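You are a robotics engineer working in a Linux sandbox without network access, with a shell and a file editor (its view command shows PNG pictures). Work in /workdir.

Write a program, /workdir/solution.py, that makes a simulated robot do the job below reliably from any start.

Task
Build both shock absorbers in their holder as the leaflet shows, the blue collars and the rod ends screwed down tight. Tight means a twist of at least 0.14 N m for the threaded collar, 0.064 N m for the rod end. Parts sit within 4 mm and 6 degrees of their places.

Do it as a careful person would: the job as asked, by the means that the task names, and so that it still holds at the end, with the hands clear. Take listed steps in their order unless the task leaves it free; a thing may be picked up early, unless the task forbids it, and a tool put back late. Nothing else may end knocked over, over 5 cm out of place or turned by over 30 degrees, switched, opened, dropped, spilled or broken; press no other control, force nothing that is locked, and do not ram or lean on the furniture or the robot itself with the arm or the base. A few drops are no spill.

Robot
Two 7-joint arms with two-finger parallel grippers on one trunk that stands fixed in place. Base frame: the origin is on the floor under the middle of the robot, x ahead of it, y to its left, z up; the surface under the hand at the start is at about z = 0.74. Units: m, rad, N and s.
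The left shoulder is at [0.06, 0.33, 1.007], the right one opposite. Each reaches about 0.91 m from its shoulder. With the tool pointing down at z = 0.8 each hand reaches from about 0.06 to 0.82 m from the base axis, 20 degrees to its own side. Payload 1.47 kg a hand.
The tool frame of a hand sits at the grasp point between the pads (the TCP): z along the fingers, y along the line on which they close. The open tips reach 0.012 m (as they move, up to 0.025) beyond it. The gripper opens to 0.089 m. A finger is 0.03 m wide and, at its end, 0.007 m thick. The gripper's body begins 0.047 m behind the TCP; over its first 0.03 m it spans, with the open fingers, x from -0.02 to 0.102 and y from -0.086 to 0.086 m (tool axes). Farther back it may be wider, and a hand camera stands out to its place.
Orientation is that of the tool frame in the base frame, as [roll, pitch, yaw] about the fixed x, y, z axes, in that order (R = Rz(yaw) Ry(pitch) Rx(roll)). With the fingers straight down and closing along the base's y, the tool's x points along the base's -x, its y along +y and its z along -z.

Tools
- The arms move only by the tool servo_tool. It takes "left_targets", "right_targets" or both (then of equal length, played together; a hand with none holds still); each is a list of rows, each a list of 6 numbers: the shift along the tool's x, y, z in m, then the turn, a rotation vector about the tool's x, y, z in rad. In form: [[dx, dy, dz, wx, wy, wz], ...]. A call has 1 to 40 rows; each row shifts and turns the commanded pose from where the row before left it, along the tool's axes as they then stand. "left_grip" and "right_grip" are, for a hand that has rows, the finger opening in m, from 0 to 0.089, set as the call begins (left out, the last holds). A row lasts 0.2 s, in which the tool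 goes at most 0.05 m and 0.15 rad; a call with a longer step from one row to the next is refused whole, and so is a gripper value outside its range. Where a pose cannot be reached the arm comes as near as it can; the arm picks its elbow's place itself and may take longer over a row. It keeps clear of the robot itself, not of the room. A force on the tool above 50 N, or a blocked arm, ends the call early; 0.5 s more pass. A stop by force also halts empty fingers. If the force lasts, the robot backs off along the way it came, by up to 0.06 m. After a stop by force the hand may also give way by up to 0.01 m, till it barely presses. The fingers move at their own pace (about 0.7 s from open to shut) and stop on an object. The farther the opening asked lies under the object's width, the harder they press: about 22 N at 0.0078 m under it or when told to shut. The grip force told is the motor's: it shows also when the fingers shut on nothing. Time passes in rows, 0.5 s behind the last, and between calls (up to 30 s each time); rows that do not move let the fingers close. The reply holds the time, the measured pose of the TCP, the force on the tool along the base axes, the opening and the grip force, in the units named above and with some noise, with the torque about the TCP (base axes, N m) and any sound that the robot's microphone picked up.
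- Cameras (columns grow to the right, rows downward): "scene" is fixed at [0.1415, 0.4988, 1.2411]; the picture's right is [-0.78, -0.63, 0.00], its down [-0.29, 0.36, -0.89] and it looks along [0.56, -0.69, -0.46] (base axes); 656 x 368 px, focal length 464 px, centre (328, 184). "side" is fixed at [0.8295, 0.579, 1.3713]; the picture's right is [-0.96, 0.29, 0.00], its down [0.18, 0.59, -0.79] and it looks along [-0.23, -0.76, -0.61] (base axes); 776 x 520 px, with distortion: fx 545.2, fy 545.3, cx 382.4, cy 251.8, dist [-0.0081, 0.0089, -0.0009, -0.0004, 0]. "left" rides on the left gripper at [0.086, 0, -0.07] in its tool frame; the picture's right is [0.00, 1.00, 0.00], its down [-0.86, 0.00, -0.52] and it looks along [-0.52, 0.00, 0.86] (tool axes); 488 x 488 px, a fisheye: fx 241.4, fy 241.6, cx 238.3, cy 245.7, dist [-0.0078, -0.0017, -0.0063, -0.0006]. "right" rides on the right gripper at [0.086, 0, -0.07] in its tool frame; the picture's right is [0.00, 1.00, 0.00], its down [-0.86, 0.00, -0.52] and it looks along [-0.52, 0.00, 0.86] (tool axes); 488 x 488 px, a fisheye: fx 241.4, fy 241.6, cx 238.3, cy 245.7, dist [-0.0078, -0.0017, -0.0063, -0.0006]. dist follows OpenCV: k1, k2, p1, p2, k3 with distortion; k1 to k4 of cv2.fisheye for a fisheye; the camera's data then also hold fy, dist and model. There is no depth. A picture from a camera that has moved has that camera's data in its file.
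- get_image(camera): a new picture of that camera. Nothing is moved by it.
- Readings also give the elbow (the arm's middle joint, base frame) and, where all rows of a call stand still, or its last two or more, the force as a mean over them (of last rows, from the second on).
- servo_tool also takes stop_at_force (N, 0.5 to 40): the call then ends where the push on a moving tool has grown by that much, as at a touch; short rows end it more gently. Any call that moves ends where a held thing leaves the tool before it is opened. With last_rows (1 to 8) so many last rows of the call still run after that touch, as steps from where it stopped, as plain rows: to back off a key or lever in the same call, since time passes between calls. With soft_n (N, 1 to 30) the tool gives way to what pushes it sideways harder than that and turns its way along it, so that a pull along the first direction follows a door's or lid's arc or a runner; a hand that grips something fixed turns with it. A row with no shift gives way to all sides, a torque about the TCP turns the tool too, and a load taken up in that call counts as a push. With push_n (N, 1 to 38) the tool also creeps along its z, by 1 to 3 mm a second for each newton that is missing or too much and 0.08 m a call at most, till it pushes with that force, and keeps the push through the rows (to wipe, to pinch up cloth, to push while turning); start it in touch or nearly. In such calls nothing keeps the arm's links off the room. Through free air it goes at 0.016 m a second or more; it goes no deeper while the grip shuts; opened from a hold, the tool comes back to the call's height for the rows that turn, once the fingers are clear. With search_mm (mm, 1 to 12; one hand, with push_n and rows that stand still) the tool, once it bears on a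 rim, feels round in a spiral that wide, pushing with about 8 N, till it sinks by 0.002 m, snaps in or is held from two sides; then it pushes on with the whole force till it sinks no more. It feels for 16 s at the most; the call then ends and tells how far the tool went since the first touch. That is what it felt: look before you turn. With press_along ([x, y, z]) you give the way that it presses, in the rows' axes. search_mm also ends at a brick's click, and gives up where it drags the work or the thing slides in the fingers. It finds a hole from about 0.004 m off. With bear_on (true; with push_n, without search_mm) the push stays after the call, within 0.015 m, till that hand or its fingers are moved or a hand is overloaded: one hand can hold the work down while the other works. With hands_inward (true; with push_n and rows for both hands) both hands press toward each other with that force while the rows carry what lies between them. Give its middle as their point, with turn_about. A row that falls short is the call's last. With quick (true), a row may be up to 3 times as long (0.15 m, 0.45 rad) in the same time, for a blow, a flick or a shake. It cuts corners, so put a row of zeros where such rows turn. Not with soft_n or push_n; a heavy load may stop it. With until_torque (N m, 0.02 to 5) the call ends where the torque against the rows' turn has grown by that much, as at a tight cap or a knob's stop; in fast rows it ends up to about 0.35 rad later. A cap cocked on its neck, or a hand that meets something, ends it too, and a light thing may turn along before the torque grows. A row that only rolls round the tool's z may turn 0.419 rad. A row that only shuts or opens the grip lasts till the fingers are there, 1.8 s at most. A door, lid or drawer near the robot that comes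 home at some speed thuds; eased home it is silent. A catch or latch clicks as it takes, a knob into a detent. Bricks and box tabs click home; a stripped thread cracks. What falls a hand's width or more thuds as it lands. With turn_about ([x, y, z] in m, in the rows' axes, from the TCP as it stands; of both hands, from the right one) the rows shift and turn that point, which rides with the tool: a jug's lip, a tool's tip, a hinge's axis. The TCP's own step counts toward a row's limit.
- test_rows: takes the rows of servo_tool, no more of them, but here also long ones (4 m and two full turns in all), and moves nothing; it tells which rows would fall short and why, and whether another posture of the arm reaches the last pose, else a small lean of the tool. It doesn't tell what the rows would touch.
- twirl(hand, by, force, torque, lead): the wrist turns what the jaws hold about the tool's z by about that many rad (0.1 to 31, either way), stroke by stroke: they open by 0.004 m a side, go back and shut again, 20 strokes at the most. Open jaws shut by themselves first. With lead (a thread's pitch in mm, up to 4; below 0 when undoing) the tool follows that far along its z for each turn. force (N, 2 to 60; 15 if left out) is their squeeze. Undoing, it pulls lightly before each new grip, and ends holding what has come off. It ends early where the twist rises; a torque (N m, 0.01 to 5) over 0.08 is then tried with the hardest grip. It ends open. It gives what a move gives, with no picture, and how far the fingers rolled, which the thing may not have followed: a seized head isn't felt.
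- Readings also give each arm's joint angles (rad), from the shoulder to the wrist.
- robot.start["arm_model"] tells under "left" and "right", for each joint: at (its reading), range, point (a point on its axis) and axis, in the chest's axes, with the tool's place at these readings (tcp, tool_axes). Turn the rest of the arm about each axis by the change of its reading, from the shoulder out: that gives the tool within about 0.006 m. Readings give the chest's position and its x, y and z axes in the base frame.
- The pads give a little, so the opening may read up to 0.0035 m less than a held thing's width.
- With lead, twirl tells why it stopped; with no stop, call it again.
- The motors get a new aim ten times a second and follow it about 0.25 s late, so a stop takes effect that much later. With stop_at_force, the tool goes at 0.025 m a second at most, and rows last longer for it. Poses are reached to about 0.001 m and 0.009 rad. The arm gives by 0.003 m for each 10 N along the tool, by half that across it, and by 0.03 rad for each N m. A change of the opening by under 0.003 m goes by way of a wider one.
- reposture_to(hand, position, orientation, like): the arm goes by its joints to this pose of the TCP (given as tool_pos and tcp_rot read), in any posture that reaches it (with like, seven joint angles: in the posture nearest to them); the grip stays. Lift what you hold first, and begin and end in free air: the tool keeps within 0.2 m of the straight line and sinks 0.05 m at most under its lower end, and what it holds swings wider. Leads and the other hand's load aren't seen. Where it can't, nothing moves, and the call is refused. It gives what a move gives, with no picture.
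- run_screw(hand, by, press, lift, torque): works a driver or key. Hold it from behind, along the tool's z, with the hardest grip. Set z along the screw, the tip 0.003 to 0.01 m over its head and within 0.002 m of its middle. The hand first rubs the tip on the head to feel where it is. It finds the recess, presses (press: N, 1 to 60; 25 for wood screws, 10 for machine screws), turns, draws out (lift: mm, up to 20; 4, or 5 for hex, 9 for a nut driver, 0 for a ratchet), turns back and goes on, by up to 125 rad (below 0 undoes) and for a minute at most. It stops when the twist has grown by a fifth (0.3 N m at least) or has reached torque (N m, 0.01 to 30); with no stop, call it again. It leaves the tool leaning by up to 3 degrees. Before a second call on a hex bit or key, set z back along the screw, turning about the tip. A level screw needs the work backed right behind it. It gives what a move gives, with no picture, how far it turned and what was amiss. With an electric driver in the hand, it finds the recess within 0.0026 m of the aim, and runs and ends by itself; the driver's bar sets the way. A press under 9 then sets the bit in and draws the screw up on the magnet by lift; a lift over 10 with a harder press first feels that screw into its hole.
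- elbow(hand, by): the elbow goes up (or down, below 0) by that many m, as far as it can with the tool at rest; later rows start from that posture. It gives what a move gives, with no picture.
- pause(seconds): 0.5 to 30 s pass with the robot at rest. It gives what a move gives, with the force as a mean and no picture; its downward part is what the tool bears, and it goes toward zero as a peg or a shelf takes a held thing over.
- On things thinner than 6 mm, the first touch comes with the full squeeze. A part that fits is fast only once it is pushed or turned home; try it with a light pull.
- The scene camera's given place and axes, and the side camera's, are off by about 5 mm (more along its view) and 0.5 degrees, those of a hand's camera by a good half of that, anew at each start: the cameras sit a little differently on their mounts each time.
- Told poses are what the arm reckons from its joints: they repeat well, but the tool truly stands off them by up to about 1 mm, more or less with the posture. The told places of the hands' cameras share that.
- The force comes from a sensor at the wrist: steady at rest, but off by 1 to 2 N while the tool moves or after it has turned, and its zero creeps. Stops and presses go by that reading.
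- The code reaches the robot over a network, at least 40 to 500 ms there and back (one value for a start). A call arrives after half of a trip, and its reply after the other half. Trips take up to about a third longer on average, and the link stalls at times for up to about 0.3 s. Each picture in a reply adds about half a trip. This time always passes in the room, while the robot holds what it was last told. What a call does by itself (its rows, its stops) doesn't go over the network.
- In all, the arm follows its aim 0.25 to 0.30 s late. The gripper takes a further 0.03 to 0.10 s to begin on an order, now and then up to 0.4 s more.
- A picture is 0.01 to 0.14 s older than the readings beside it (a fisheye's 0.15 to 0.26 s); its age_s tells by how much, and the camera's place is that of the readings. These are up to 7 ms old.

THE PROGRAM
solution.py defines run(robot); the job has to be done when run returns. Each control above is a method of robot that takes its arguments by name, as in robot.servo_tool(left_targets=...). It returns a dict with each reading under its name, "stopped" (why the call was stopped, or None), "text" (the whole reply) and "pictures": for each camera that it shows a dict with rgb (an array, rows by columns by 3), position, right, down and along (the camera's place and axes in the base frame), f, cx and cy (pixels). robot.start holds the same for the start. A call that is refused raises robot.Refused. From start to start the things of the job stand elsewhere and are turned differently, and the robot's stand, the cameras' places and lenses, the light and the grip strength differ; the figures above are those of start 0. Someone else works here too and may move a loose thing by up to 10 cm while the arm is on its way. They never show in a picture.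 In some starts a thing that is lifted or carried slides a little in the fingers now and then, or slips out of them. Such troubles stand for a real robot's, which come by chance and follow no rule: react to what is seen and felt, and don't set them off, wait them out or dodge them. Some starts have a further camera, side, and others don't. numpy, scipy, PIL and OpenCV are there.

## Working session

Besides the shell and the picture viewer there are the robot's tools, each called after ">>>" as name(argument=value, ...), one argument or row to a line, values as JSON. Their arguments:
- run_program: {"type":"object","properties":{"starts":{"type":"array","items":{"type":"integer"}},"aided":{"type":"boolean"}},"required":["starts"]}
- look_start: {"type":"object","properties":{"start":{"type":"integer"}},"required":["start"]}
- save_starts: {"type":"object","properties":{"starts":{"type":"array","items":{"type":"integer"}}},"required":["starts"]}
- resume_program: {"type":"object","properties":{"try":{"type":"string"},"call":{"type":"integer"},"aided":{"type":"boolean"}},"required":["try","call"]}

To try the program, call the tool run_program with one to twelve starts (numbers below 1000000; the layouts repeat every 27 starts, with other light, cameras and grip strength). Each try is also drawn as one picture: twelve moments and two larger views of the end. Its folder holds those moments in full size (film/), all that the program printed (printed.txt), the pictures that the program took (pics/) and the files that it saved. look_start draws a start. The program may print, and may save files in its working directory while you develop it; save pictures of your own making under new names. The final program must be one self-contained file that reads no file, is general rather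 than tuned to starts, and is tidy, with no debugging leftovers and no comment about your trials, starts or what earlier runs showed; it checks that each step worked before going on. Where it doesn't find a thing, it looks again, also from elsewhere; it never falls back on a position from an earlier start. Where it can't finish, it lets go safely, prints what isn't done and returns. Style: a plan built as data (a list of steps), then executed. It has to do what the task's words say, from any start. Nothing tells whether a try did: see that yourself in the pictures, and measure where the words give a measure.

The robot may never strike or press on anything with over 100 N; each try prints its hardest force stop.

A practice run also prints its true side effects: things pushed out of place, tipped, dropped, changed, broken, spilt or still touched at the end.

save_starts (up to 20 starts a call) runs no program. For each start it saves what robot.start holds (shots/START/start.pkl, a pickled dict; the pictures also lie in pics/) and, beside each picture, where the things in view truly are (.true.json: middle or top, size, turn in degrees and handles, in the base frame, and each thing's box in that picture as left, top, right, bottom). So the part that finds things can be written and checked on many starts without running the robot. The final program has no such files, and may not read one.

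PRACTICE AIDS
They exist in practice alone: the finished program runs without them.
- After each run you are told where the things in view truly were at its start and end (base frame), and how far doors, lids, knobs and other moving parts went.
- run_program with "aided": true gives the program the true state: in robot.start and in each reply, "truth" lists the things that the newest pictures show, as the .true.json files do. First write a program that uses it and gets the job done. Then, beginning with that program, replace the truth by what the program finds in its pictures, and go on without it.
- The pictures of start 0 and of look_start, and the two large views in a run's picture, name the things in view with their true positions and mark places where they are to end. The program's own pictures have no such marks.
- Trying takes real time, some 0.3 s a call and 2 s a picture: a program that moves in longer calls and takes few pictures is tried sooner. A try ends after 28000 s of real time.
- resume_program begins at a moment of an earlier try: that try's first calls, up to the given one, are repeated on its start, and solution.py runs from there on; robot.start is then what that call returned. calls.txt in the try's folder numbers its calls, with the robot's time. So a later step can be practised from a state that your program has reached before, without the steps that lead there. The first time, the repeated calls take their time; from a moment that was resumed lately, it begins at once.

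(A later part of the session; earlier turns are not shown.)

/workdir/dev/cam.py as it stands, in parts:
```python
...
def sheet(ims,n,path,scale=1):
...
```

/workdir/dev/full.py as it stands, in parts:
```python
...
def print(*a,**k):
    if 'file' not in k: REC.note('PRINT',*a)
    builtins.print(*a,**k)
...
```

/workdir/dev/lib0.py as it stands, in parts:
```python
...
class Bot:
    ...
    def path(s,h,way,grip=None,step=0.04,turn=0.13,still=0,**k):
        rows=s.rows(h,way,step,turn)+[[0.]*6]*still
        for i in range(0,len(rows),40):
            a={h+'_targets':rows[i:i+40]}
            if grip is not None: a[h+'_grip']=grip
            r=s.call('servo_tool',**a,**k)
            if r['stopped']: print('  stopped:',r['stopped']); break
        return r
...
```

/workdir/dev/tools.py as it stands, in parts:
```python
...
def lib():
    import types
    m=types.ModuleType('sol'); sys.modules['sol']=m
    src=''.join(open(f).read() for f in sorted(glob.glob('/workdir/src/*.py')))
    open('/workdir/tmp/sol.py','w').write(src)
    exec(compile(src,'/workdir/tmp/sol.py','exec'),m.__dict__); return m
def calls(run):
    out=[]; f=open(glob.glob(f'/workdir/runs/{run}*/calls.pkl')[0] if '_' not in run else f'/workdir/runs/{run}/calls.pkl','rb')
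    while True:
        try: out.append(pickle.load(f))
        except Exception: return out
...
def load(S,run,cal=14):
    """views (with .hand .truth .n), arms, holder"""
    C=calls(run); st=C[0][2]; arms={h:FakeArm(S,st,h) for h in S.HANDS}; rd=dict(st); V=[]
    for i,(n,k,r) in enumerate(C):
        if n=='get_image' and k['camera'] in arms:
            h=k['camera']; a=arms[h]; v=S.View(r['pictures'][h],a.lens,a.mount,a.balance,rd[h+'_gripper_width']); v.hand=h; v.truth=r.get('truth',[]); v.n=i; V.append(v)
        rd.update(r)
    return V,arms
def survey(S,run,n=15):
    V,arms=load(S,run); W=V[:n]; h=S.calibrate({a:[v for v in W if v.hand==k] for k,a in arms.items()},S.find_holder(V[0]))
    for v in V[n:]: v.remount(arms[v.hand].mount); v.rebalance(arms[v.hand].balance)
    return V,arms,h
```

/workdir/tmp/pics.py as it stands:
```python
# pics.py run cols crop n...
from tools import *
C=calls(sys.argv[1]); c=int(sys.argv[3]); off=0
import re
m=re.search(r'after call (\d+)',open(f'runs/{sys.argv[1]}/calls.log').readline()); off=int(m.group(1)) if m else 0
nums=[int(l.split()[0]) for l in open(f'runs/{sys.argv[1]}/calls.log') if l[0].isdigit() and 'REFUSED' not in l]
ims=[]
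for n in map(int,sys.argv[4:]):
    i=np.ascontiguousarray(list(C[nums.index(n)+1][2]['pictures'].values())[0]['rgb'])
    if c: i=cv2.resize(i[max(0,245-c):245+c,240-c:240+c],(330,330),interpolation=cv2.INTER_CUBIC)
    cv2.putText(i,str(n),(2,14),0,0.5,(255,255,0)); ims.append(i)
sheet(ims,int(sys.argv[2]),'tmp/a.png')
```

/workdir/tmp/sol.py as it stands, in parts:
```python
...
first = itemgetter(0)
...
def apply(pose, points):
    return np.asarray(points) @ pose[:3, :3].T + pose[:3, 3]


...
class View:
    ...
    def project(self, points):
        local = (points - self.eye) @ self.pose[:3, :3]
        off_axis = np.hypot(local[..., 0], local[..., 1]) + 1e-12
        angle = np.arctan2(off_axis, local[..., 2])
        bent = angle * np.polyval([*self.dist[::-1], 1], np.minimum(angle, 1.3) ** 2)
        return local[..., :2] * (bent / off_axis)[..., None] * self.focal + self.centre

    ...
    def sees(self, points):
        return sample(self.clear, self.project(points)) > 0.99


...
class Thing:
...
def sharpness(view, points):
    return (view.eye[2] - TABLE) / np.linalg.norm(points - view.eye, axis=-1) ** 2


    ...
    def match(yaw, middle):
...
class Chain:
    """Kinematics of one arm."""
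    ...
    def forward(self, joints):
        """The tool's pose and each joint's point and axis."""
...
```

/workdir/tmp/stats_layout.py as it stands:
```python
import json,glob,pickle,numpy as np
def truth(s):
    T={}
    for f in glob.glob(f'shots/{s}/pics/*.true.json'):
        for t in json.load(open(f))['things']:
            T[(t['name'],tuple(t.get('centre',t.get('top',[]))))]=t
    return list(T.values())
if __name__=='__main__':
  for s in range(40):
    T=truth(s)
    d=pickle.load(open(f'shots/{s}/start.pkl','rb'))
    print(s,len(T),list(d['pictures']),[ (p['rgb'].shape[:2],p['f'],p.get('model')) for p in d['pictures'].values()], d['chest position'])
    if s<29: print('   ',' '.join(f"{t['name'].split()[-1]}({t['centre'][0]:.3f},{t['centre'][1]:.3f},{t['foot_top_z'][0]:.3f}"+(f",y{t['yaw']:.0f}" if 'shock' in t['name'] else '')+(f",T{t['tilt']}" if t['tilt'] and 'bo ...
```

View /workdir/tmp/a.png

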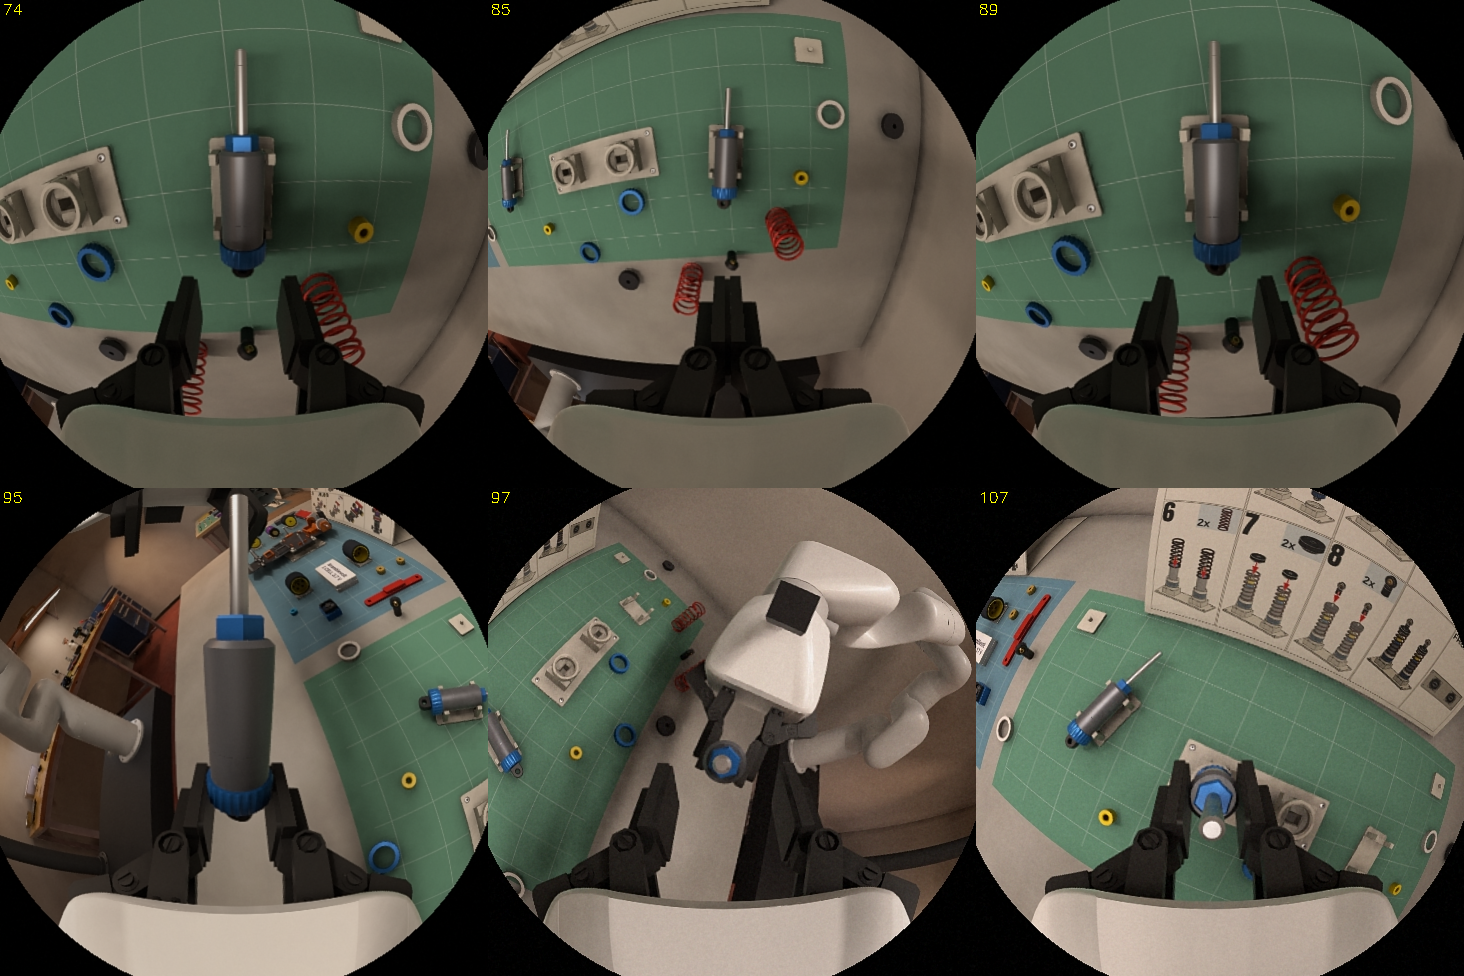

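```bash
cd /workdir && ./py - <<'EOF'
from tools import *
C=calls('025_start0')
print(C[83][2]['text'][840:]); print([k for k in C[83][2]]); print(C[84][2]['text'][820:])
EOF
G='.' ./lg 025_start3 | tail -n +18 | head -40; N=$(grep -n '= tighten the left' runs/025_start3/calls.log | cut -d: -f1); T=1 ./lg 025_start3 $((N-12)) $((N+34))
```

```text
right hand): the held thing left the tool; the commanded pose is now the measured one
['stopped', 'text', 'clock', 'left_tool_pos', 'left_tcp_rot', 'left_wrist_force', 'left_wrist_torque', 'left_gripper_width', 'left_finger_force', 'left_joint angles', 'left_elbow', 'right_tool_pos', 'right_tcp_rot', 'right_wrist_force', 'right_wrist_torque', 'right_gripper_width', 'right_finger_force', 'right_joint angles', 'right_elbow', "right joints allow a turn about the tool's z of", 'chest position', 'chest axes', 'stopped in row 7 (right hand)', 'truth', 'pictures']

58:# ===== make room (after call 40)
66:# identify spring cup 0.63
67:# sight spring cup True [752.7, -189.7, 740.0] z[0.0, 0.0, 1.0] yaw0.0 err[2.7, -0.7, 0.5] true yaw168.0 tilt0
74:# ===== stand the left body (after call 53)
78:# identify shock body 0.43
79:# sight shock body True [457.4, -164.9, 762.0] z[0.914, -0.407, 0.0] yaw0.0 err[-1.3, 0.9, 0.0] true yaw-115.0 tilt90
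86:# fit 0.54 moved [ 0.5  2.6 -0.4] [ 0.7 -0.1 -0.5]
87:# hold shock body [461.1, 3.0, 920.5] z[0.598, 0.412, 0.688] yaw-81.4 err[-1.8, 0.5, -1.5] true yaw-12.0 tilt48
90:# fit 0.70 moved [-0.2 -0.3  0.3] [ 0.2  0.6 -0.5]
99:# fit 0.89 moved [ 2.2  0.6 -0.9] [ 0.4 -1.   0. ]
100:# hold shock body [631.2, -18.5, 783.7] z[-0.011, -0.008, 1.0] yaw-0.1 err[1.5, -0.1, -2.3] true yaw90.0 tilt1
107:# ===== stand the right body (after call 78)
110:# identify shock body 0.45
111:# sight shock body True [616.6, 78.2, 762.0] z[0.924, -0.383, 0.0] yaw0.0 err[-1.5, -0.5, 0.0] true yaw-112.0 tilt90
118:# fit 0.74 moved [ 0.6 -3.2 -0.5] [-0.8 -0.2  0.6]
119:# hold shock body [461.0, -2.7, 919.3] z[0.604, -0.414, 0.681] yaw81.2 err[-0.6, -1.4, -0.1] true yaw-168.0 tilt49
122:# fit 0.71 moved [-0.7  1.   1.2] [0.6 1.1 0.1]
131:# fit 0.56 moved [1.  1.1 0. ] [-0.1 -0.2  0. ]
132:# hold shock body [631.6, -99.1, 786.6] z[-0.007, -0.005, 1.0] yaw0.3 err[0.1, 0.6, -0.4] true yaw90.0 tilt1
139:# ===== fit the left collar (after call 102)
145:# identify threaded collar 0.83
146:# sight threaded collar True [726.4, -26.6, 740.0] z[0.0, 0.0, 1.0] yaw0.0 err[-1.6, -0.6, 0.5] true yaw75.0 tilt0
152:# fit 0.65 moved [-0.2 -0.9  0. ] [-0.2  0.   0. ]
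153:# hold threaded collar [629.7, 8.4, 893.4] z[0.007, 0.005, 1.0] yaw-15.1 err[-0.3, -0.6, -0.1] true yaw59.0 tilt0
154:# fit 1.00 moved [-0.8 -0.8  0. ] [0. 0. 0.]
155:# axis off [-0.8 -0.8]
162:# ===== tighten the left collar (after call 118)
289:# PRINT tighten the left collar: the collar did not get tight
434:# PRINT tighten the left collar: the collar did not get tight
579:# PRINT tighten the left collar: the collar did not get tight
581:# PRINT Not done: tighten the left collar; fit the right collar; tighten the right collar; fit the left preload spacer; fit the right preload spacer; fit the left bump stop; fit the righ
111 l n=9 p[630.2,15.6,923.0] az-90.0 l40.0 F[0.2,-0.1,-0.3] T[0.0,0.04,-0.02] w34.0/21.7 
112 PIC left
# fit 0.65 moved [-0.2 -0.9  0. ] [-0.2  0.   0. ]
# hold threaded collar [629.7, 8.4, 893.4] z[0.007, 0.005, 1.0] yaw-15.1 err[-0.3, -0.6, -0.1] true yaw59.0 tilt0
# fit 1.00 moved [-0.8 -0.8  0. ] [0. 0. 0.]
# axis off [-0.8 -0.8]
113 l n=2 p[630.8,-11.6,915.5] az-89.8 l39.8 F[0.2,0.0,-0.2] T[0.0,0.04,-0.02] w34.0/22.1 
114 l n=10 saf=4 p[629.9,-11.4,867.7] az-89.9 l39.9 F[-0.3,-0.5,0.0] T[0.07,-0.04,0.03] w34.0/21.8 
115 l n=15 saf=3 p[629.8,-11.8,849.0] az-89.9 l39.8 F[0.1,0.1,-0.2] T[-0.03,0.01,0.0] w34.0/22.1 
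116 l n=20 saf=3 p[630.2,-11.8,805.4] az-89.8 l39.9 F[0.0,0.0,0.5] T[0.01,-0.03,0.0] w34.0/22.5 STOP row 20: the force on the tool changed by as much as was asked
117 l n=1 grip=0.046 p[630.1,-11.8,805.4] az-89.8 l39.9 F[0.2,-0.1,-0.3] T[-0.01,0.02,-0.02] w46.1/0.0 
118 l n=5 p[630.1,-11.4,930.0] az-89.8 l39.8 F[0.0,0.2,-0.1] T[-0.04,0.01,-0.02] w46.1/0.1 
# ===== tighten the left collar (after call 118)
119 l n=17 p[380.2,360.4,1020.9] az-0.1 l0.2 F[0.0,0.2,-0.4] T[-0.06,-0.07,0.04] w46.1/0.0 
120 r n=18 grip=0.043 p[623.5,-15.6,923.9] az-4.8 l40.2 F[0.0,-0.5,0.0] T[0.06,0.0,0.04] w42.8/0.0 
121 r n=7 p[623.9,-15.7,823.9] az-4.9 l40.2 F[0.1,-0.4,0.1] T[0.05,0.03,0.03] w42.8/0.0 
122 r n=6 saf=5 p[624.2,-15.3,808.3] az-4.9 l40.2 F[0.1,0.1,-0.2] T[-0.02,-0.01,-0.02] w42.8/0.1 
123 r n=1 grip=0.0 p[624.5,-16.9,808.4] az-4.9 l40.1 F[0.4,-2.4,0.3] T[-0.1,-0.05,-0.04] w34.0/21.6 
124 r n=14 until_torque=0.182 p[628.3,-11.3,808.9] az-70.0 l39.7 F[0.9,-0.4,0.7] T[-0.27,-0.07,0.0] w34.0/21.8 
125 r n=1 grip=0.043 p[627.3,-10.1,808.5] az-70.0 l39.7 F[0.1,1.7,0.5] T[-0.15,0.03,-0.07] w43.3/0.0 
126 r n=10 p[623.5,-15.4,809.0] az-4.6 l40.1 F[-0.2,0.3,0.2] T[-0.02,0.0,-0.02] w43.3/0.0 
127 r n=1 grip=0.0 p[623.9,-16.5,808.4] az-4.7 l40.1 F[-0.1,-2.3,0.6] T[-0.05,0.02,0.0] w34.0/22.1 
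128 r n=10 until_torque=0.224 p[624.3,-14.3,808.4] az-20.0 l40.0 F[0.3,-2.2,0.3] T[-0.15,-0.04,-0.04] w34.0/21.7 
129 r n=1 grip=0.043 p[623.8,-13.2,808.6] az-20.0 l39.7 F[-0.2,0.2,0.1] T[-0.01,-0.02,-0.01] w43.3/0.0 
130 r n=2 p[623.6,-14.9,807.6] az-4.9 l40.1 F[0.1,0.2,-0.1] T[-0.03,0.0,-0.02] w43.3/0.0 
131 r n=1 grip=0.0 p[624.1,-16.1,808.3] az-5.0 l40.2 F[0.8,-2.1,0.6] T[-0.1,-0.02,-0.06] w34.4/22.0 
132 r n=14 until_torque=0.182 p[628.1,-9.9,808.6] az-69.8 l39.5 F[1.9,2.7,1.8] T[-0.07,-0.15,0.03] w34.0/22.1 
133 r n=1 grip=0.043 p[627.1,-10.2,808.1] az-69.6 l39.5 F[-0.3,1.5,0.1] T[-0.18,-0.03,-0.02] w43.3/0.2 
134 r n=10 p[623.9,-15.2,807.7] az-4.9 l40.0 F[-0.1,0.1,0.2] T[0.01,0.01,0.03] w43.3/0.1 
135 r n=1 grip=0.0 p[624.2,-16.6,808.0] az-5.0 l40.0 F[0.2,-2.6,0.6] T[-0.1,-0.02,-0.01] w34.0/22.3 
136 r n=14 until_torque=0.182 p[628.2,-10.3,808.2] az-70.0 l39.6 F[2.4,1.6,0.5] T[-0.09,-0.16,0.05] w33.6/22.4 
137 r n=1 grip=0.043 p[627.6,-9.8,807.7] az-69.9 l39.6 F[-0.4,1.3,0.2] T[-0.13,-0.04,0.01] w42.8/0.0 
138 r n=10 p[623.2,-15.3,807.7] az-4.7 l39.9 F[-0.1,-0.2,0.1] T[0.03,0.0,0.02] w43.3/0.0 
139 r n=1 grip=0.0 p[623.6,-16.4,807.8] az-4.9 l40.3 F[-0.7,-2.6,0.2] T[-0.05,-0.03,0.01] w34.0/22.0 
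140 r n=14 until_torque=0.182 p[628.1,-10.0,807.8] az-69.7 l39.6 F[2.0,2.0,2.8] T[-0.11,-0.14,0.0] w33.6/22.4 
141 r n=1 grip=0.043 p[627.4,-9.8,806.9] az-69.7 l39.6 F[0.0,1.8,0.7] T[-0.14,0.01,-0.06] w43.3/0.2 
142 r n=10 p[623.6,-15.3,807.0] az-4.7 l40.1 F[0.5,0.3,0.4] T[-0.03,0.1,-0.03] w43.3/0.1 
143 r n=1 grip=0.0 p[624.1,-16.1,807.6] az-5.1 l40.2 F[0.5,-2.5,0.6] T[-0.11,0.0,-0.04] w34.0/21.5 
144 r n=14 until_torque=0.182 p[628.3,-10.5,807.6] az-69.8 l39.6 F[2.2,1.6,2.2] T[-0.13,-0.12,0.01] w33.6/22.2 
145 r n=1 grip=0.043 p[627.8,-10.3,807.2] az-69.6 l39.6 F[0.0,1.6,0.5] T[-0.15,0.02,-0.05] w42.8/0.0 
146 r n=10 p[623.3,-15.1,807.2] az-4.9 l40.3 F[-0.3,0.0,0.2] T[0.0,-0.01,-0.01] w43.3/0.1 
147 r n=1 grip=0.0 p[624.4,-17.1,807.3] az-4.7 l40.2 F[0.2,-2.9,0.3] T[-0.07,-0.05,0.0] w34.0/22.0 
148 r n=14 until_torque=0.182 p[628.4,-11.2,807.4] az-69.5 l39.6 F[-0.6,-1.2,1.9] T[-0.32,-0.01,-0.03] w34.0/21.8 
149 r n=1 grip=0.043 p[628.1,-10.4,807.3] az-69.5 l39.5 F[-0.3,1.8,0.3] T[-0.19,-0.03,-0.02] w42.8/0.1 
150 r n=10 p[623.5,-15.0,806.7] az-4.5 l40.1 F[0.0,0.3,0.2] T[-0.03,0.01,-0.02] w42.8/0.0 
151 r n=1 grip=0.0 p[624.0,-16.4,806.7] az-4.8 l40.3 F[0.2,-2.8,0.6] T[-0.09,0.0,-0.01] w34.0/22.0 
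152 r n=14 until_torque=0.182 p[628.2,-10.3,807.0] az-69.6 l39.5 F[0.4,0.8,0.4] T[-0.18,-0.06,0.0] w34.0/22.0 
```

```bash
cd /workdir && cat > tmp/twist.py <<'EOF'
from tools import *
C=calls(sys.argv[1]); foot=np.array([0.630,-0.018,0.74]); a,b=int(sys.argv[2]),int(sys.argv[3])
def tw(r,h): return (np.array(r[h+'_wrist_torque'])+np.cross(np.array(r[h+'_tool_pos'])-foot,r[h+'_wrist_force']))[2]
for i in range(a,min(b,len(C)-1)):
    n,k,r=C[i]
    if 'until_torque' in k:
        h='left' if 'left_targets' in k else 'right'
        print(i,len(k[h+'_targets']),f"grip {tw(C[i-1][2],h):.2f} end {tw(r,h):.2f} open {tw(C[i+1][2],h):.2f}",r[h+'_wrist_force'],r[h+'_wrist_torque'],r[h+'_gripper_width'],(r['stopped'] or '')[:18],r[h+'_tool_pos'][2],[(t['yaw'],t['foot_top_z'][0],t['tilt']) for t in r['truth'] if abs(t['centre'][0]-foot[0])+abs(t['centre'][1]-foot[1])<0.01])
EOF
./py tmp/twist.py 025_start3 119 260; grep -n -B1 "force on the tool\|hardest" runs/025_start3/calls.log | grep -v "as was asked" | head -8 | cut -c1-260;  grep -n -B2 "hardest force\|above\|exceed" runs/025_start5/calls.log | head -8 | cut -c1-300
```

```text
124 14 grip -0.03 end -0.01 open -0.08 [0.9, -0.4, 0.7] [-0.27, -0.07, 0.0] 0.034  0.8089 [(85.0, 0.745, 3), (-7.0, 0.775, 3)]
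128 10 grip 0.01 end -0.03 open -0.01 [0.3, -2.2, 0.3] [-0.15, -0.04, -0.04] 0.034  0.8084 [(85.0, 0.745, 3), (-19.0, 0.775, 3)]
132 14 grip -0.05 end 0.01 open -0.02 [1.9, 2.7, 1.8] [-0.07, -0.15, 0.03] 0.034  0.8086 [(85.0, 0.745, 2), (-73.0, 0.775, 2)]
136 14 grip 0.00 end 0.03 open 0.01 [2.4, 1.6, 0.5] [-0.09, -0.16, 0.05] 0.0336  0.8082 [(85.0, 0.745, 3), (-131.0, 0.774, 3)]
140 14 grip 0.03 end -0.02 open -0.06 [2.0, 2.0, 2.8] [-0.11, -0.14, 0.0] 0.0336  0.8078 [(85.0, 0.745, 3), (169.0, 0.774, 3)]
144 14 grip -0.03 end -0.01 open -0.05 [2.2, 1.6, 2.2] [-0.13, -0.12, 0.01] 0.0336  0.8076 [(85.0, 0.745, 3), (109.0, 0.774, 3)]
148 14 grip 0.02 end -0.02 open -0.02 [-0.6, -1.2, 1.9] [-0.32, -0.01, -0.03] 0.034  0.8074 [(85.0, 0.745, 2), (51.0, 0.774, 2)]
152 14 grip 0.01 end -0.00 open 0.00 [0.4, 0.8, 0.4] [-0.18, -0.06, 0.0] 0.034  0.807 [(85.0, 0.745, 3), (-11.0, 0.774, 3)]
156 14 grip -0.00 end -0.01 open -0.01 [0.6, -1.5, 0.7] [-0.25, -0.03, -0.01] 0.0336  0.8066 [(85.0, 0.745, 2), (-70.0, 0.773, 2)]
160 14 grip 0.01 end -0.03 open -0.06 [2.5, -0.1, 0.5] [-0.24, -0.12, -0.01] 0.034  0.8061 [(85.0, 0.745, 3), (-129.0, 0.773, 3)]
164 14 grip -0.00 end 0.01 open -0.02 [2.0, 0.0, 0.3] [-0.21, -0.14, 0.02] 0.034  0.8058 [(85.0, 0.745, 3), (171.0, 0.773, 3)]
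168 14 grip -0.01 end -0.02 open -0.02 [0.3, -0.8, 0.6] [-0.29, -0.01, -0.02] 0.0336  0.8052 [(85.0, 0.745, 1), (110.0, 0.773, 1)]
172 14 grip -0.02 end -0.01 open -0.03 [0.7, -0.9, 0.3] [-0.24, -0.05, -0.01] 0.0336  0.8059 [(85.0, 0.745, 3), (49.0, 0.772, 3)]
176 14 grip 0.01 end 0.02 open -0.03 [2.5, 0.0, 0.2] [-0.19, -0.17, 0.04] 0.034  0.8055 [(85.0, 0.745, 3), (-10.0, 0.772, 3)]
180 14 grip 0.01 end -0.00 open -0.03 [1.8, 1.2, 2.9] [-0.27, -0.08, 0.01] 0.0336  0.8045 [(85.0, 0.745, 1), (-70.0, 0.772, 1)]
184 14 grip -0.03 end -0.02 open -0.01 [0.3, 2.8, 0.3] [-0.1, -0.05, -0.01] 0.034  0.8019 [(85.0, 0.745, 0), (-132.0, 0.772, 0)]
188 14 grip -0.01 end 0.03 open -0.02 [1.0, 2.3, 3.6] [-0.07, -0.14, 0.04] 0.0336  0.8028 [(87.0, 0.745, 0), (169.0, 0.772, 0)]
192 14 grip 0.01 end 0.03 open 0.01 [2.6, 4.0, 0.4] [-0.06, -0.16, 0.05] 0.034  0.8021 [(85.0, 0.745, 0), (108.0, 0.771, 0)]
196 14 grip 0.03 end -0.03 open -0.02 [0.3, 2.5, 0.7] [-0.15, -0.02, -0.02] 0.034 stopped in row 12  0.8025 [(85.0, 0.745, 1), (54.0, 0.771, 1)]
201 14 grip -0.02 end -0.03 open 0.01 [-0.3, -0.5, 1.5] [-0.11, 0.03, -0.03] 0.0344 stopped in row 3 ( 0.8031 [(86.0, 0.745, 0), (55.0, 0.771, 0)]
206 14 grip 0.02 end -0.04 open -0.03 [1.0, 0.3, -0.2] [-0.07, -0.04, -0.04] 0.0344 stopped in row 3 ( 0.8013 [(87.0, 0.745, 0), (55.0, 0.771, 0)]
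211 14 grip 0.00 end -0.06 open -0.04 [0.0, -0.3, 0.0] [-0.13, -0.04, -0.06] 0.034 stopped in row 3 ( 0.8026 [(85.0, 0.745, 1), (53.0, 0.771, 1)]
216 14 grip -0.01 end -0.00 open -0.03 [-0.7, -1.4, 0.4] [-0.1, -0.01, -0.01] 0.034 stopped in row 3 ( 0.8019 [(85.0, 0.745, 2), (54.0, 0.771, 2)]
221 14 grip -0.03 end -0.02 open -0.02 [0.4, 0.0, 0.3] [-0.05, -0.02, -0.02] 0.034 stopped in row 3 ( 0.8007 [(86.0, 0.745, 1), (54.0, 0.771, 1)]
226 14 grip 0.03 end 0.02 open -0.00 [-0.7, -0.2, 0.4] [-0.03, 0.06, 0.02] 0.0344 stopped in row 3 ( 0.8017 [(85.0, 0.745, 2), (53.0, 0.771, 2)]
231 14 grip 0.00 end 0.39 open -0.03 [2.4, 11.9, -3.8] [0.69, 0.01, 0.45] 0.0351 stopped in row 3 ( 0.8014 [(85.0, 0.745, 2), (53.0, 0.771, 2)]
236 14 grip -0.01 end -0.01 open 0.01 [0.9, -0.5, -0.1] [-0.03, -0.03, -0.01] 0.0349 stopped in row 4 ( 0.8009 [(87.0, 0.745, 0), (56.0, 0.771, 0)]
241 14 grip 0.01 end 0.01 open -0.00 [1.0, 0.3, -0.1] [0.02, -0.02, 0.01] 0.0344 stopped in row 3 ( 0.8014 [(86.0, 0.745, 1), (54.0, 0.771, 1)]
250 14 grip 0.02 end -0.04 open -0.03 [-1.2, 0.4, 0.9] [-0.08, -0.02, -0.04] 0.0344 stopped in row 4 ( 0.8058 [(87.0, 0.745, 1), (55.0, 0.771, 1)]
255 14 grip -0.04 end -0.01 open 0.01 [-0.4, 0.5, 2.2] [0.03, 0.0, -0.01] 0.0344 stopped in row 4 ( 0.8052 [(88.0, 0.745, 1), (56.0, 0.771, 1)]
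12-# fit 1.00 moved [-0.2 -2.1  7.8] [0.  0.  0.2]
13:11 t23.6 servo r n=26 p[462.2,-281.2,918.3] az70.7 l19.7 F[1.1,-3.2,-2.2] T[0.57,0.1,0.07] w0.0/15.9 hardest press of base, trunk or arm so far=40 N
14-12 get_image camera=right
15:13 t30.9 servo r n=30 p[633.2,-312.2,920.2] az-39.8 l25.1 F[0.9,-2.4,-2.4] T[0.24,-0.01,0.05] w0.0/16.5 hardest press of base, trunk or arm so far=42 N
16-14 get_image camera=right
17:15 t34.2 servo r n=10 p[732.6,-282.1,930.0] az0.3 l28.1 F[1.0,-3.0,-2.6] T[0.41,-0.08,0.19] w0.0/16.3 hardest press of base, trunk or arm so far=42 N
18-16 get_image camera=right
19:17 t36.8 servo r n=6 p[682.0,-142.0,900.1] az30.5 l24.9 F[1.1,-3.4,-2.4] T[0.55,0.0,0.18] w0.0/16.0 hardest press of base, trunk or arm so far=42 N
```

```bash
cd /workdir && cat > tmp/odd.py <<'EOF'
from tools import *
import re,collections
for run in sys.argv[1:]:
    C=calls(run); seen=collections.OrderedDict()
    for i,(n,k,r) in enumerate(C):
        for l in r.get('text','').split('\n'):
            if not re.match(r'(left|right|chest|clock)',l) and l.strip(): seen.setdefault(re.sub(r'[-\d.]+','#',l)[:150],[]).append(i)
    for l,v in seen.items(): print(run,len(v),v[:5],l)
EOF
./py tmp/odd.py 025_start3 025_start5; T=1 ./lg 025_start3 239 251
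```

```text
025_start3 26 [10, 12, 14, 16, 18] taken
025_start3 2 [11, 13] the right forearm leant on something, up to # N
025_start3 498 [11, 13, 15, 17, 19] hardest press of base, trunk or arm so far: # N
025_start3 3 [52, 99, 100] stopped in row # (right hand): the force on the tool changed by as much as was asked; the commanded pose now lies on the row's line, as far along as t
025_start3 3 [75, 76, 116] stopped in row # (left hand): the force on the tool changed by as much as was asked; the commanded pose now lies on the row's line, as far along as th
025_start3 355 [179, 180, 181, 182, 183] stops so far: #, the hardest at # N
025_start3 1 [179] stopped in row # (right hand): the force on the tool passed its limit at # N (the readings are from after the stop); the commanded pose is now the mea
025_start3 66 [196, 201, 206, 211, 216] stopped in row # (right hand): the torque grew by the amount asked; the commanded pose is now the measured one
025_start5 28 [10, 28, 30, 32, 34] taken
025_start5 11 [11, 12, 13, 14, 15] the right forearm leant on something, up to # N
025_start5 303 [11, 12, 13, 14, 15] hardest press of base, trunk or arm so far: # N
025_start5 223 [11, 12, 13, 14, 15] stops so far: #
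025_start5 3 [11, 12, 16] stopped in row # (right hand): the arm was blocked (forearm on something outside); the commanded pose is now the measured one
025_start5 1 [17] stopped (right hand): the arm was blocked (forearm on something outside); the commanded pose is now the measured one
025_start5 1 [22] stopped in row # (right hand): the arm was blocked; the commanded pose is now the measured one
025_start5 3 [66, 103, 146] stopped in row # (left hand): the force on the tool changed by as much as was asked; the commanded pose now lies on the row's line, as far along as th
025_start5 3 [77, 128, 129] stopped in row # (right hand): the force on the tool changed by as much as was asked; the commanded pose now lies on the row's line, as far along as t
025_start5 21 [222, 227, 232, 237, 242] stopped in row # (right hand): the torque grew by the amount asked; the commanded pose is now the measured one
025_start5 80 [261, 262, 263, 264, 265] stops so far: #, the hardest at # N
025_start5 2 [261, 279] stopped in row # (right hand): the force on the tool passed its limit at # N (the readings are from after the stop); the commanded pose is now the mea
195 r n=1 grip=0.0 p[624.6,-17.2,802.2] az-4.9 l39.9 F[0.1,2.0,0.2] T[0.14,0.03,0.04] w34.0/21.4 
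196 r n=14 until_torque=0.182 p[628.1,-12.8,802.5] az-66.8 l39.8 F[0.3,2.5,0.7] T[-0.15,-0.02,-0.02] w34.0/22.0 STOP row 12: the torque grew by the amount asked
197 r n=2 p[628.2,-12.8,802.5] az-66.9 l39.7 F[0.1,0.8,0.3] T[-0.19,-0.04,-0.02] w34.0/21.9 
198 r n=1 grip=0.043 p[628.2,-12.7,802.6] az-66.9 l39.7 F[-0.2,1.6,0.4] T[-0.16,-0.01,-0.04] w43.3/0.1 
199 r n=9 p[624.5,-18.4,802.1] az-5.0 l39.8 F[0.1,0.0,-0.2] T[0.0,0.0,-0.01] w43.3/0.0 
200 r n=1 grip=0.0 p[624.6,-18.0,803.2] az-5.2 l39.9 F[0.5,0.2,2.3] T[0.01,-0.06,-0.02] w33.6/21.5 
201 r n=14 until_torque=0.182 p[623.8,-16.5,803.1] az-11.8 l39.9 F[-0.3,-0.5,1.5] T[-0.11,0.03,-0.03] w34.4/21.7 STOP row 3: the torque grew by the amount asked
202 r n=2 p[623.9,-16.7,803.2] az-11.7 l39.8 F[-1.5,0.5,0.9] T[-0.02,0.09,0.01] w34.4/21.9 
203 r n=1 grip=0.043 p[624.7,-16.5,803.0] az-11.7 l39.8 F[-0.1,0.0,0.0] T[-0.01,-0.01,0.0] w42.4/0.0 
204 r n=1 p[625.5,-18.5,801.2] az-5.1 l40.1 F[-0.1,-0.2,0.3] T[0.03,0.01,0.03] w42.4/0.0 
205 r n=1 grip=0.0 p[625.3,-18.0,801.2] az-5.0 l40.1 F[0.1,-0.1,0.4] T[0.04,0.04,0.02] w33.6/21.9 
206 r n=14 until_torque=0.182 p[625.3,-17.1,801.3] az-10.6 l40.1 F[1.0,0.3,-0.2] T[-0.07,-0.04,-0.04] w34.4/21.8 STOP row 3: the torque grew by the amount asked
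207 r n=2 p[625.6,-16.9,801.6] az-10.5 l40.1 F[0.0,0.3,-0.3] T[-0.04,-0.02,-0.03] w34.4/21.6 
```

```bash
cd /workdir && T=1 ./lg 025_start3 220 229; N=$(grep -n '^261 ' runs/025_start5/calls.log | cut -d: -f1); T=1 ./lg 025_start5 $((N-5)) $((N+2));  N=$(grep -n '^279 ' runs/025_start5/calls.log | cut -d: -f1); T=1 ./lg 025_start5 $((N-3)) $((N+1)); ./py - <<'EOF'
from tools import *
C=calls('025_start3')
print(C[179][2]['text'][820:]); print(C[179][1]); 
for i in (177,178,179,180): print(C[i][2]['clock'],C[i][2]['right_joint angles'],[(t['name'],t['centre'],t['tilt']) for t in C[i][2]['truth'] if abs(t['centre'][0]-.63)<.01])
EOF
ls runs/025_start3/film
```

```text
176 r n=14 until_torque=0.182 p[628.2,-10.9,805.5] az-69.6 l39.5 F[2.5,0.0,0.2] T[-0.19,-0.17,0.04] w34.0/22.3 
177 r n=1 grip=0.043 p[627.7,-10.2,804.7] az-69.6 l39.1 F[-0.3,1.6,0.2] T[-0.18,-0.02,-0.03] w42.8/0.1 
178 r n=10 p[624.3,-14.9,804.9] az-4.6 l40.5 F[-0.2,0.0,-0.3] T[0.0,-0.04,-0.01] w42.8/0.0 
179 r n=1 grip=0.0 p[625.3,-17.9,804.8] az-5.0 l40.5 F[-0.3,-0.1,-1.2] T[0.01,-0.05,0.01] w33.6/22.2 STOP row 1: the force on the tool passed its limit at 50 N (the readings are from after t
180 r n=14 until_torque=0.182 p[628.6,-13.3,804.5] az-69.9 l40.2 F[1.8,1.2,2.9] T[-0.27,-0.08,0.01] w33.6/22.2 
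181 r n=1 grip=0.043 p[627.8,-13.0,802.4] az-69.9 l40.2 F[-0.3,1.9,0.5] T[-0.18,-0.02,-0.03] w42.8/0.0 
182 r n=10 p[624.4,-17.7,802.1] az-4.8 l40.0 F[-0.1,0.2,0.4] T[-0.03,0.03,-0.02] w42.8/0.0 
183 r n=1 grip=0.0 p[624.7,-17.9,802.1] az-5.0 l40.0 F[0.4,0.3,0.3] T[-0.02,0.02,-0.03] w34.0/22.1 
184 r n=14 until_torque=0.182 p[628.3,-12.3,801.9] az-70.2 l40.0 F[0.3,2.8,0.3] T[-0.1,-0.05,-0.01] w34.0/21.8 
185 r n=1 grip=0.043 p[628.1,-13.0,802.0] az-70.2 l40.0 F[-0.6,1.7,0.2] T[-0.18,-0.05,-0.01] w43.3/0.1 
256 r n=1 grip=0.0 p[624.6,-17.5,801.8] az-5.2 l40.0 F[0.0,0.0,0.0] T[-0.01,0.01,0.0] w34.8/27.6 
257 r n=14 until_torque=0.182 p[624.8,-17.3,801.7] az-9.2 l40.0 F[0.2,-0.1,0.1] T[0.05,0.02,0.03] w34.8/28.2 STOP row 3: the torque grew by the amount asked
258 r n=2 p[624.8,-17.3,801.7] az-9.1 l40.0 F[0.2,-0.2,0.1] T[0.0,0.01,0.0] w34.8/28.1 
259 r n=1 grip=0.043 p[624.8,-17.3,801.8] az-9.1 l40.0 F[0.2,-0.1,0.1] T[0.02,0.03,0.01] w42.8/0.0 
260 r n=1 p[623.1,-16.9,801.9] az-5.0 l39.8 F[0.2,-0.1,0.0] T[0.03,0.02,0.01] w42.8/0.0 
261 r n=1 grip=0.0 p[623.3,-18.1,802.7] az-4.7 l40.0 F[-0.2,1.4,0.9] T[0.05,0.03,0.02] w34.8/27.9 STOP row 1: the force on the tool passed its limit at 50 N (the readings are from after the 
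262 r n=14 until_torque=0.182 p[628.4,-13.4,799.7] az-70.1 l40.2 F[-0.4,-0.2,-0.1] T[0.01,-0.05,0.05] w36.8/0.0 
263 r n=1 grip=0.043 p[628.5,-13.5,800.5] az-70.1 l40.2 F[-0.3,-0.1,-0.1] T[0.0,-0.05,0.03] w42.8/0.0 
276 r n=6 grip=0.043 p[624.6,-17.1,920.3] az-5.2 l39.8 F[0.0,0.0,0.1] T[0.0,0.02,0.01] w42.8/0.1 
277 r n=7 p[625.0,-16.9,820.3] az-5.2 l39.9 F[-0.2,-0.2,0.2] T[0.02,0.01,0.02] w42.8/0.1 
278 r n=5 saf=5 p[624.3,-17.3,805.0] az-5.2 l39.8 F[0.1,0.0,0.2] T[0.0,0.03,0.0] w42.8/0.0 
279 r n=1 grip=0.0 p[625.6,-18.2,807.6] az-5.3 l40.0 F[-0.1,0.7,2.4] T[0.26,-0.25,0.1] w34.4/0.0 STOP row 1: the force on the tool passed its limit at 50 N (the readings are from after the s
280 r n=14 until_torque=0.182 p[627.6,-11.9,804.6] az-69.9 l39.7 F[-0.5,0.1,0.5] T[0.02,-0.05,0.04] w34.8/0.5 
069]
chest axes: [[1.0, 0.0, 0.0], [0.0, 1.0, 0.0], [0.0, 0.0, 1.0]]
hardest press of base, trunk or arm so far: 42 N
stops so far: 1, the hardest at 50 N
stopped in row 1 (right hand): the force on the tool passed its limit at 50 N (the readings are from after the stop); the commanded pose is now the measured one
{'right_targets': [[0.0, 0.0, 0.0, 0.0, 0.0, 0.0]], 'right_grip': 0.0}
417.7 [0.564, 1.077, 0.335, 0.974, -0.911, 1.52, 2.234] [('shock body', [0.63, -0.102, 0.812], 0), ('shock body', [0.63, -0.018, 0.812], 0), ('threaded collar', [0.63, -0.018, 0.777], 0)]
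420.6 [0.246, 0.627, 0.363, 1.85, -1.534, 0.546, 1.894] [('shock body', [0.63, -0.102, 0.812], 0), ('shock body', [0.63, -0.018, 0.812], 0), ('threaded collar', [0.63, -0.018, 0.777], 0)]
421.9 [0.246, 0.625, 0.361, 1.85, -1.527, 0.555, 1.89] [('shock body', [0.63, -0.102, 0.812], 0), ('shock body', [0.629, -0.019, 0.812], 1), ('threaded collar', [0.63, -0.018, 0.777], 1)]
425.6 [0.586, 1.084, 0.297, 0.956, -0.894, 1.529, 2.225] [('shock body', [0.63, -0.102, 0.812], 0), ('shock body', [0.629, -0.018, 0.812], 1), ('threaded collar', [0.63, -0.018, 0.777], 1)]
00_0s.png
01_37s.png
02_74s.png
03_123s.png
04_157s.png
05_234s.png
06_294s.png
07_411s.png
08_509s.png
09_697s.png
10_815s.png
11_915s.png
```

```bash
cd /workdir && cat > tmp/t1.py <<'EOF'
from tools import *
import os
S=lib()
for run in sorted(os.listdir('runs')):
    if not os.path.exists(f'runs/{run}/calls.pkl'): continue
    C=calls(run)
    if 'arm_model' not in C[0][2]: continue
    ch=S.Chain(C[0][2],'right'); worst=None
    for i,(n,k,r) in enumerate(C):
        if 'clock' not in r: continue
        p,pts,ax=ch.forward(np.array(r['right_joint angles']))
        if 'forearm' in r.get('text','') and run not in('025_start1','025_start5'): print('HIT',run,i,pts[3].round(3),ax[3].round(2),pts[4].round(3),ax[5].round(2))
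        v=(pts[3]+0.08*ax[3])[1]
        if worst is None or v<worst[0]: worst=(round(v,3),i,pts[3].round(3),ax[3].round(2))
    if run>'024': print(run,*worst)
V,arms=load(S,'025_start0'); v=[v for v in V if v.n==97][0]; C=calls('025_start0'); ch=S.Chain(C[0][2],'right')
p,pts,ax=ch.forward(np.array(C[96][2]['right_joint angles']))
im=cv2.resize(np.uint8(v.raw[30:330,240:488]),None,fx=3,fy=3,interpolation=cv2.INTER_CUBIC)
P=lambda q:np.int32((v.project(q)-[240,30])*3)
for j in (1,3,5):
    for t in np.arange(-0.12,0.121,0.02): cv2.circle(im,P(pts[j]+t*ax[j]),5 if abs(t)<1e-6 else 2,(255,0,0) if t>0 else (0,0,255),-1)
for t in np.linspace(0,1,10): cv2.circle(im,P(pts[3]+t*(pts[4]-pts[3])),2,(0,160,0),-1)
sheet([im],1,'tmp/a.png')
EOF
./py tmp/t1.py
```

```text
HIT 022_start0 4 [ 0.182 -0.428  1.26 ] [-0.07  0.92  0.39] [ 0.44  -0.32   1.049] [-0.55  0.83 -0.02]
024_start11 -0.258 3 [ 0.054 -0.331  1.304] [-0.41  0.91 -0.  ]
024_start13 -0.296 1 [ 0.056 -0.367  1.303] [-0.46  0.88  0.1 ]
024_start15 -0.28 9 [ 0.233 -0.358  1.247] [-0.08  0.98  0.17]
024_start16 -0.309 9 [ 0.223 -0.387  1.25 ] [0.07 0.98 0.18]
024_start18 -0.299 1 [ 0.047 -0.37   1.302] [-0.45  0.89  0.1 ]
024_start2 -0.299 9 [ 0.226 -0.377  1.249] [-0.    0.98  0.19]
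024_start20 -0.296 0 [-0.052 -0.369  1.28 ] [-0.41  0.91 -0.04]
024_start23 -0.285 0 [-0.013 -0.362  1.294] [-0.28  0.96  0.03]
024_start24 -0.258 3 [ 0.055 -0.331  1.305] [-0.41  0.91 -0.  ]
024_start4 -0.288 0 [-0.02  -0.364  1.292] [-0.27  0.96  0.04]
024_start5 -0.258 3 [ 0.055 -0.331  1.305] [-0.41  0.91 -0.  ]
024_start6 -0.403 0 [-0.019 -0.469  1.258] [-0.45  0.83  0.32]
025_start0 -0.292 102 [ 0.199 -0.369  1.267] [-0.14  0.97  0.22]
025_start1 -0.294 0 [ 0.02  -0.368  1.3  ] [-0.37  0.93  0.07]
HIT 025_start3 11 [ 0.046 -0.371  1.302] [-0.01  0.99  0.14] [ 0.36  -0.347  1.147] [0.16 0.93 0.33]
HIT 025_start3 13 [ 0.169 -0.294  1.282] [-0.1   0.99 -0.09] [ 0.485 -0.277  1.129] [-0.32  0.87 -0.38]
025_start3 -0.292 11 [ 0.046 -0.371  1.302] [-0.01  0.99  0.14]
025_start5 -0.293 11 [ 0.044 -0.372  1.301] [-0.03  0.99  0.14]
```

View /workdir/tmp/a.png

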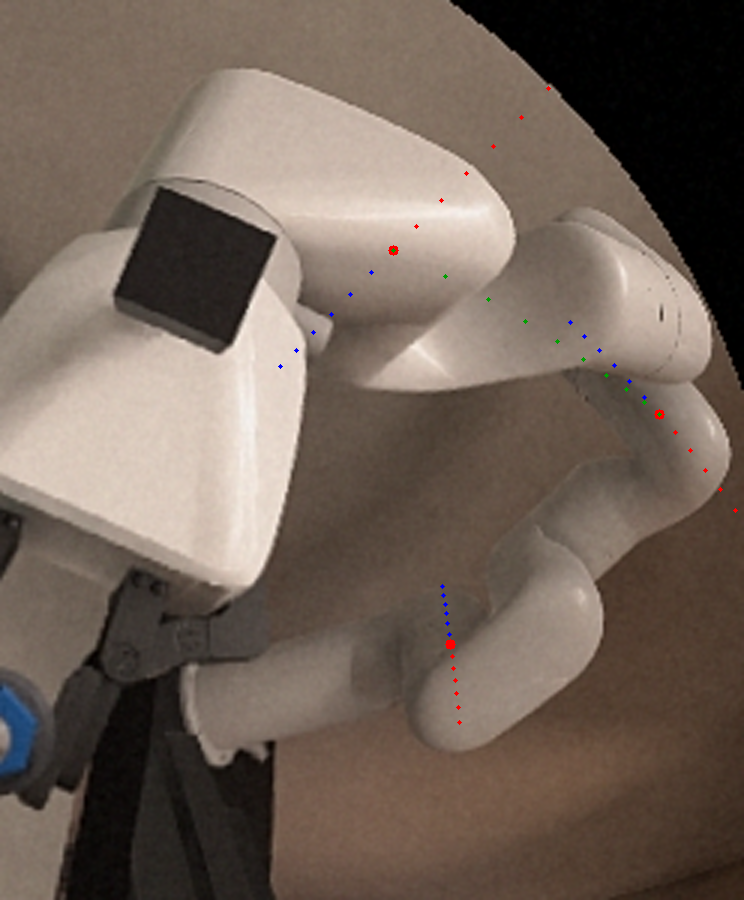

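```bash
cd /workdir
cat > tmp/t1.py <<'EOF'
from tools import *
sys.path.insert(0,'tmp')
from stats_layout import truth
H=pickle.load(open('tmp/holders.pkl','rb'))
for n in range(27):
    T=truth(n)+(truth(n+27) if n+27<40 else []); L=[t for t in T if 'shock leaflet' in t['name']]
    if not L: print(n,H[n],'none'); continue
    l=L[0]; c=np.array(l['centre'][:2]); a=np.radians(l['yaw']+90); u=np.array([np.cos(a),np.sin(a)]); v=np.array([-u[1],u[0]])
    P=[(round(-(t['centre'][:2]-c)@u-l['size'][1]/2,3),round((t['centre'][:2]-c)@v,3),t['name']) for t in T if t['name'] in('rod end','bump stop','spring cup','coil spring','preload spacer','threaded collar') and abs((t['centre'][:2]-c)@v)<0.3]
    print(n,np.round(H[n],3),(c-H[n]).round(3),l['yaw']+90,l['size'],min(P))
EOF
./py tmp/t1.py | sed 's/np.float64//g'
```

```text
0 (0.68, -0.11) none
1 (0.63, -0.06) none
2 (0.63, -0.11) none
3 (0.63, -0.06) none
4 (0.63, -0.06) none
5 (0.63, -0.06) none
6 (0.63, -0.16) none
7 (0.63, -0.16) none
8 (0.63, -0.16) none
9 (0.63, -0.06) none
10 (0.63, -0.11) none
11 (0.63, -0.06) none
12 (0.63, -0.06) none
13 (0.63, -0.06) none
14 (0.63, -0.06) none
15 (0.63, -0.06) none
16 (0.63, -0.16) none
17 (0.63, -0.06) none
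18 (0.63, -0.06) none
19 (0.63, -0.11) none
20 (0.63, -0.06) none
21 (0.63, -0.06) none
22 (0.63, -0.06) none
23 (0.63, -0.06) none
24 (0.63, -0.06) none
25 (0.63, -0.06) none
26 (0.63, -0.06) none
```

```bash
cd /workdir && cat > tmp/t1.py <<'EOF'
from tools import *
import os
S=lib(); ims=[]
for run in sorted(os.listdir('runs')):
    if run<'024': continue
    C=calls(run); L=[t for n,k,r in C for t in r.get('truth',[]) if 'shock leaflet' in t['name']]
    if L: print(run,L[0])
for run in ('024_start2','024_start5','024_start16','024_start24','024_start13','025_start0'):
    V,arms,h=S and survey(S,run); V=V[:15]
    g=S.apply(h,np.dstack([*np.mgrid[0.26:0.08:-0.001,0.3:-0.3:-0.001],np.zeros((180,600))]))
    v=max(V,key=lambda v:(v.sees(g)*S.sharpness(v,g)**.3).sum())
    im=np.uint8(np.clip(cv2.remap(v.rgb,np.float32(v.project(g)),None,cv2.INTER_LINEAR),0,255)); im[115,::4]=(255,0,0); cv2.putText(im,run,(2,170),0,.5,(255,255,0)); ims.append(im)
sheet(ims,2,'tmp/a.png')
EOF
./py tmp/t1.py | sed 's/np.float64//g'
```

```text
024_start13 {'name': 'shock leaflet', 'centre': [0.897, -0.06, 0.873], 'size': [0.42, 0.193, 0.265], 'yaw': -90.0, 'tilt': 0, 'foot_top_z': [0.74, 1.005]}
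024_start15 {'name': 'shock leaflet', 'centre': [0.897, -0.06, 0.873], 'size': [0.42, 0.193, 0.265], 'yaw': -90.0, 'tilt': 0, 'foot_top_z': [0.74, 1.005]}
024_start16 {'name': 'shock leaflet', 'centre': [0.902, -0.139, 0.873], 'size': [0.42, 0.193, 0.265], 'yaw': -90.0, 'tilt': 0, 'foot_top_z': [0.74, 1.005]}
024_start2 {'name': 'shock leaflet', 'centre': [0.897, -0.11, 0.873], 'size': [0.42, 0.193, 0.265], 'yaw': -90.0, 'tilt': 0, 'foot_top_z': [0.74, 1.005]}
024_start20 {'name': 'shock leaflet', 'centre': [0.897, -0.06, 0.873], 'size': [0.42, 0.193, 0.265], 'yaw': -90.0, 'tilt': 0, 'foot_top_z': [0.74, 1.005]}
024_start23 {'name': 'shock leaflet', 'centre': [0.897, -0.06, 0.873], 'size': [0.42, 0.193, 0.265], 'yaw': -90.0, 'tilt': 0, 'foot_top_z': [0.74, 1.005]}
024_start24 {'name': 'shock leaflet', 'centre': [0.891, -0.045, 0.873], 'size': [0.42, 0.193, 0.265], 'yaw': -92.0, 'tilt': 0, 'foot_top_z': [0.74, 1.005]}
024_start4 {'name': 'shock leaflet', 'centre': [0.884, -0.061, 0.873], 'size': [0.42, 0.193, 0.265], 'yaw': -89.0, 'tilt': 0, 'foot_top_z': [0.74, 1.005]}
024_start5 {'name': 'shock leaflet', 'centre': [0.885, -0.091, 0.873], 'size': [0.42, 0.193, 0.265], 'yaw': -94.0, 'tilt': 0, 'foot_top_z': [0.74, 1.005]}
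024_start6 {'name': 'shock leaflet', 'centre': [0.884, -0.167, 0.873], 'size': [0.42, 0.193, 0.265], 'yaw': -90.0, 'tilt': 0, 'foot_top_z': [0.74, 1.005]}
025_start0 {'name': 'shock leaflet', 'centre': [0.932, -0.117, 0.873], 'size': [0.42, 0.193, 0.265], 'yaw': -86.0, 'tilt': 0, 'foot_top_z': [0.74, 1.005]}
025_start3 {'name': 'shock leaflet', 'centre': [0.897, -0.06, 0.873], 'size': [0.42, 0.193, 0.265], 'yaw': -90.0, 'tilt': 0, 'foot_top_z': [0.74, 1.005]}
025_start5 {'name': 'shock leaflet', 'centre': [0.885, -0.091, 0.873], 'size': [0.42, 0.193, 0.265], 'yaw': -94.0, 'tilt': 0, 'foot_top_z': [0.74, 1.005]}
```

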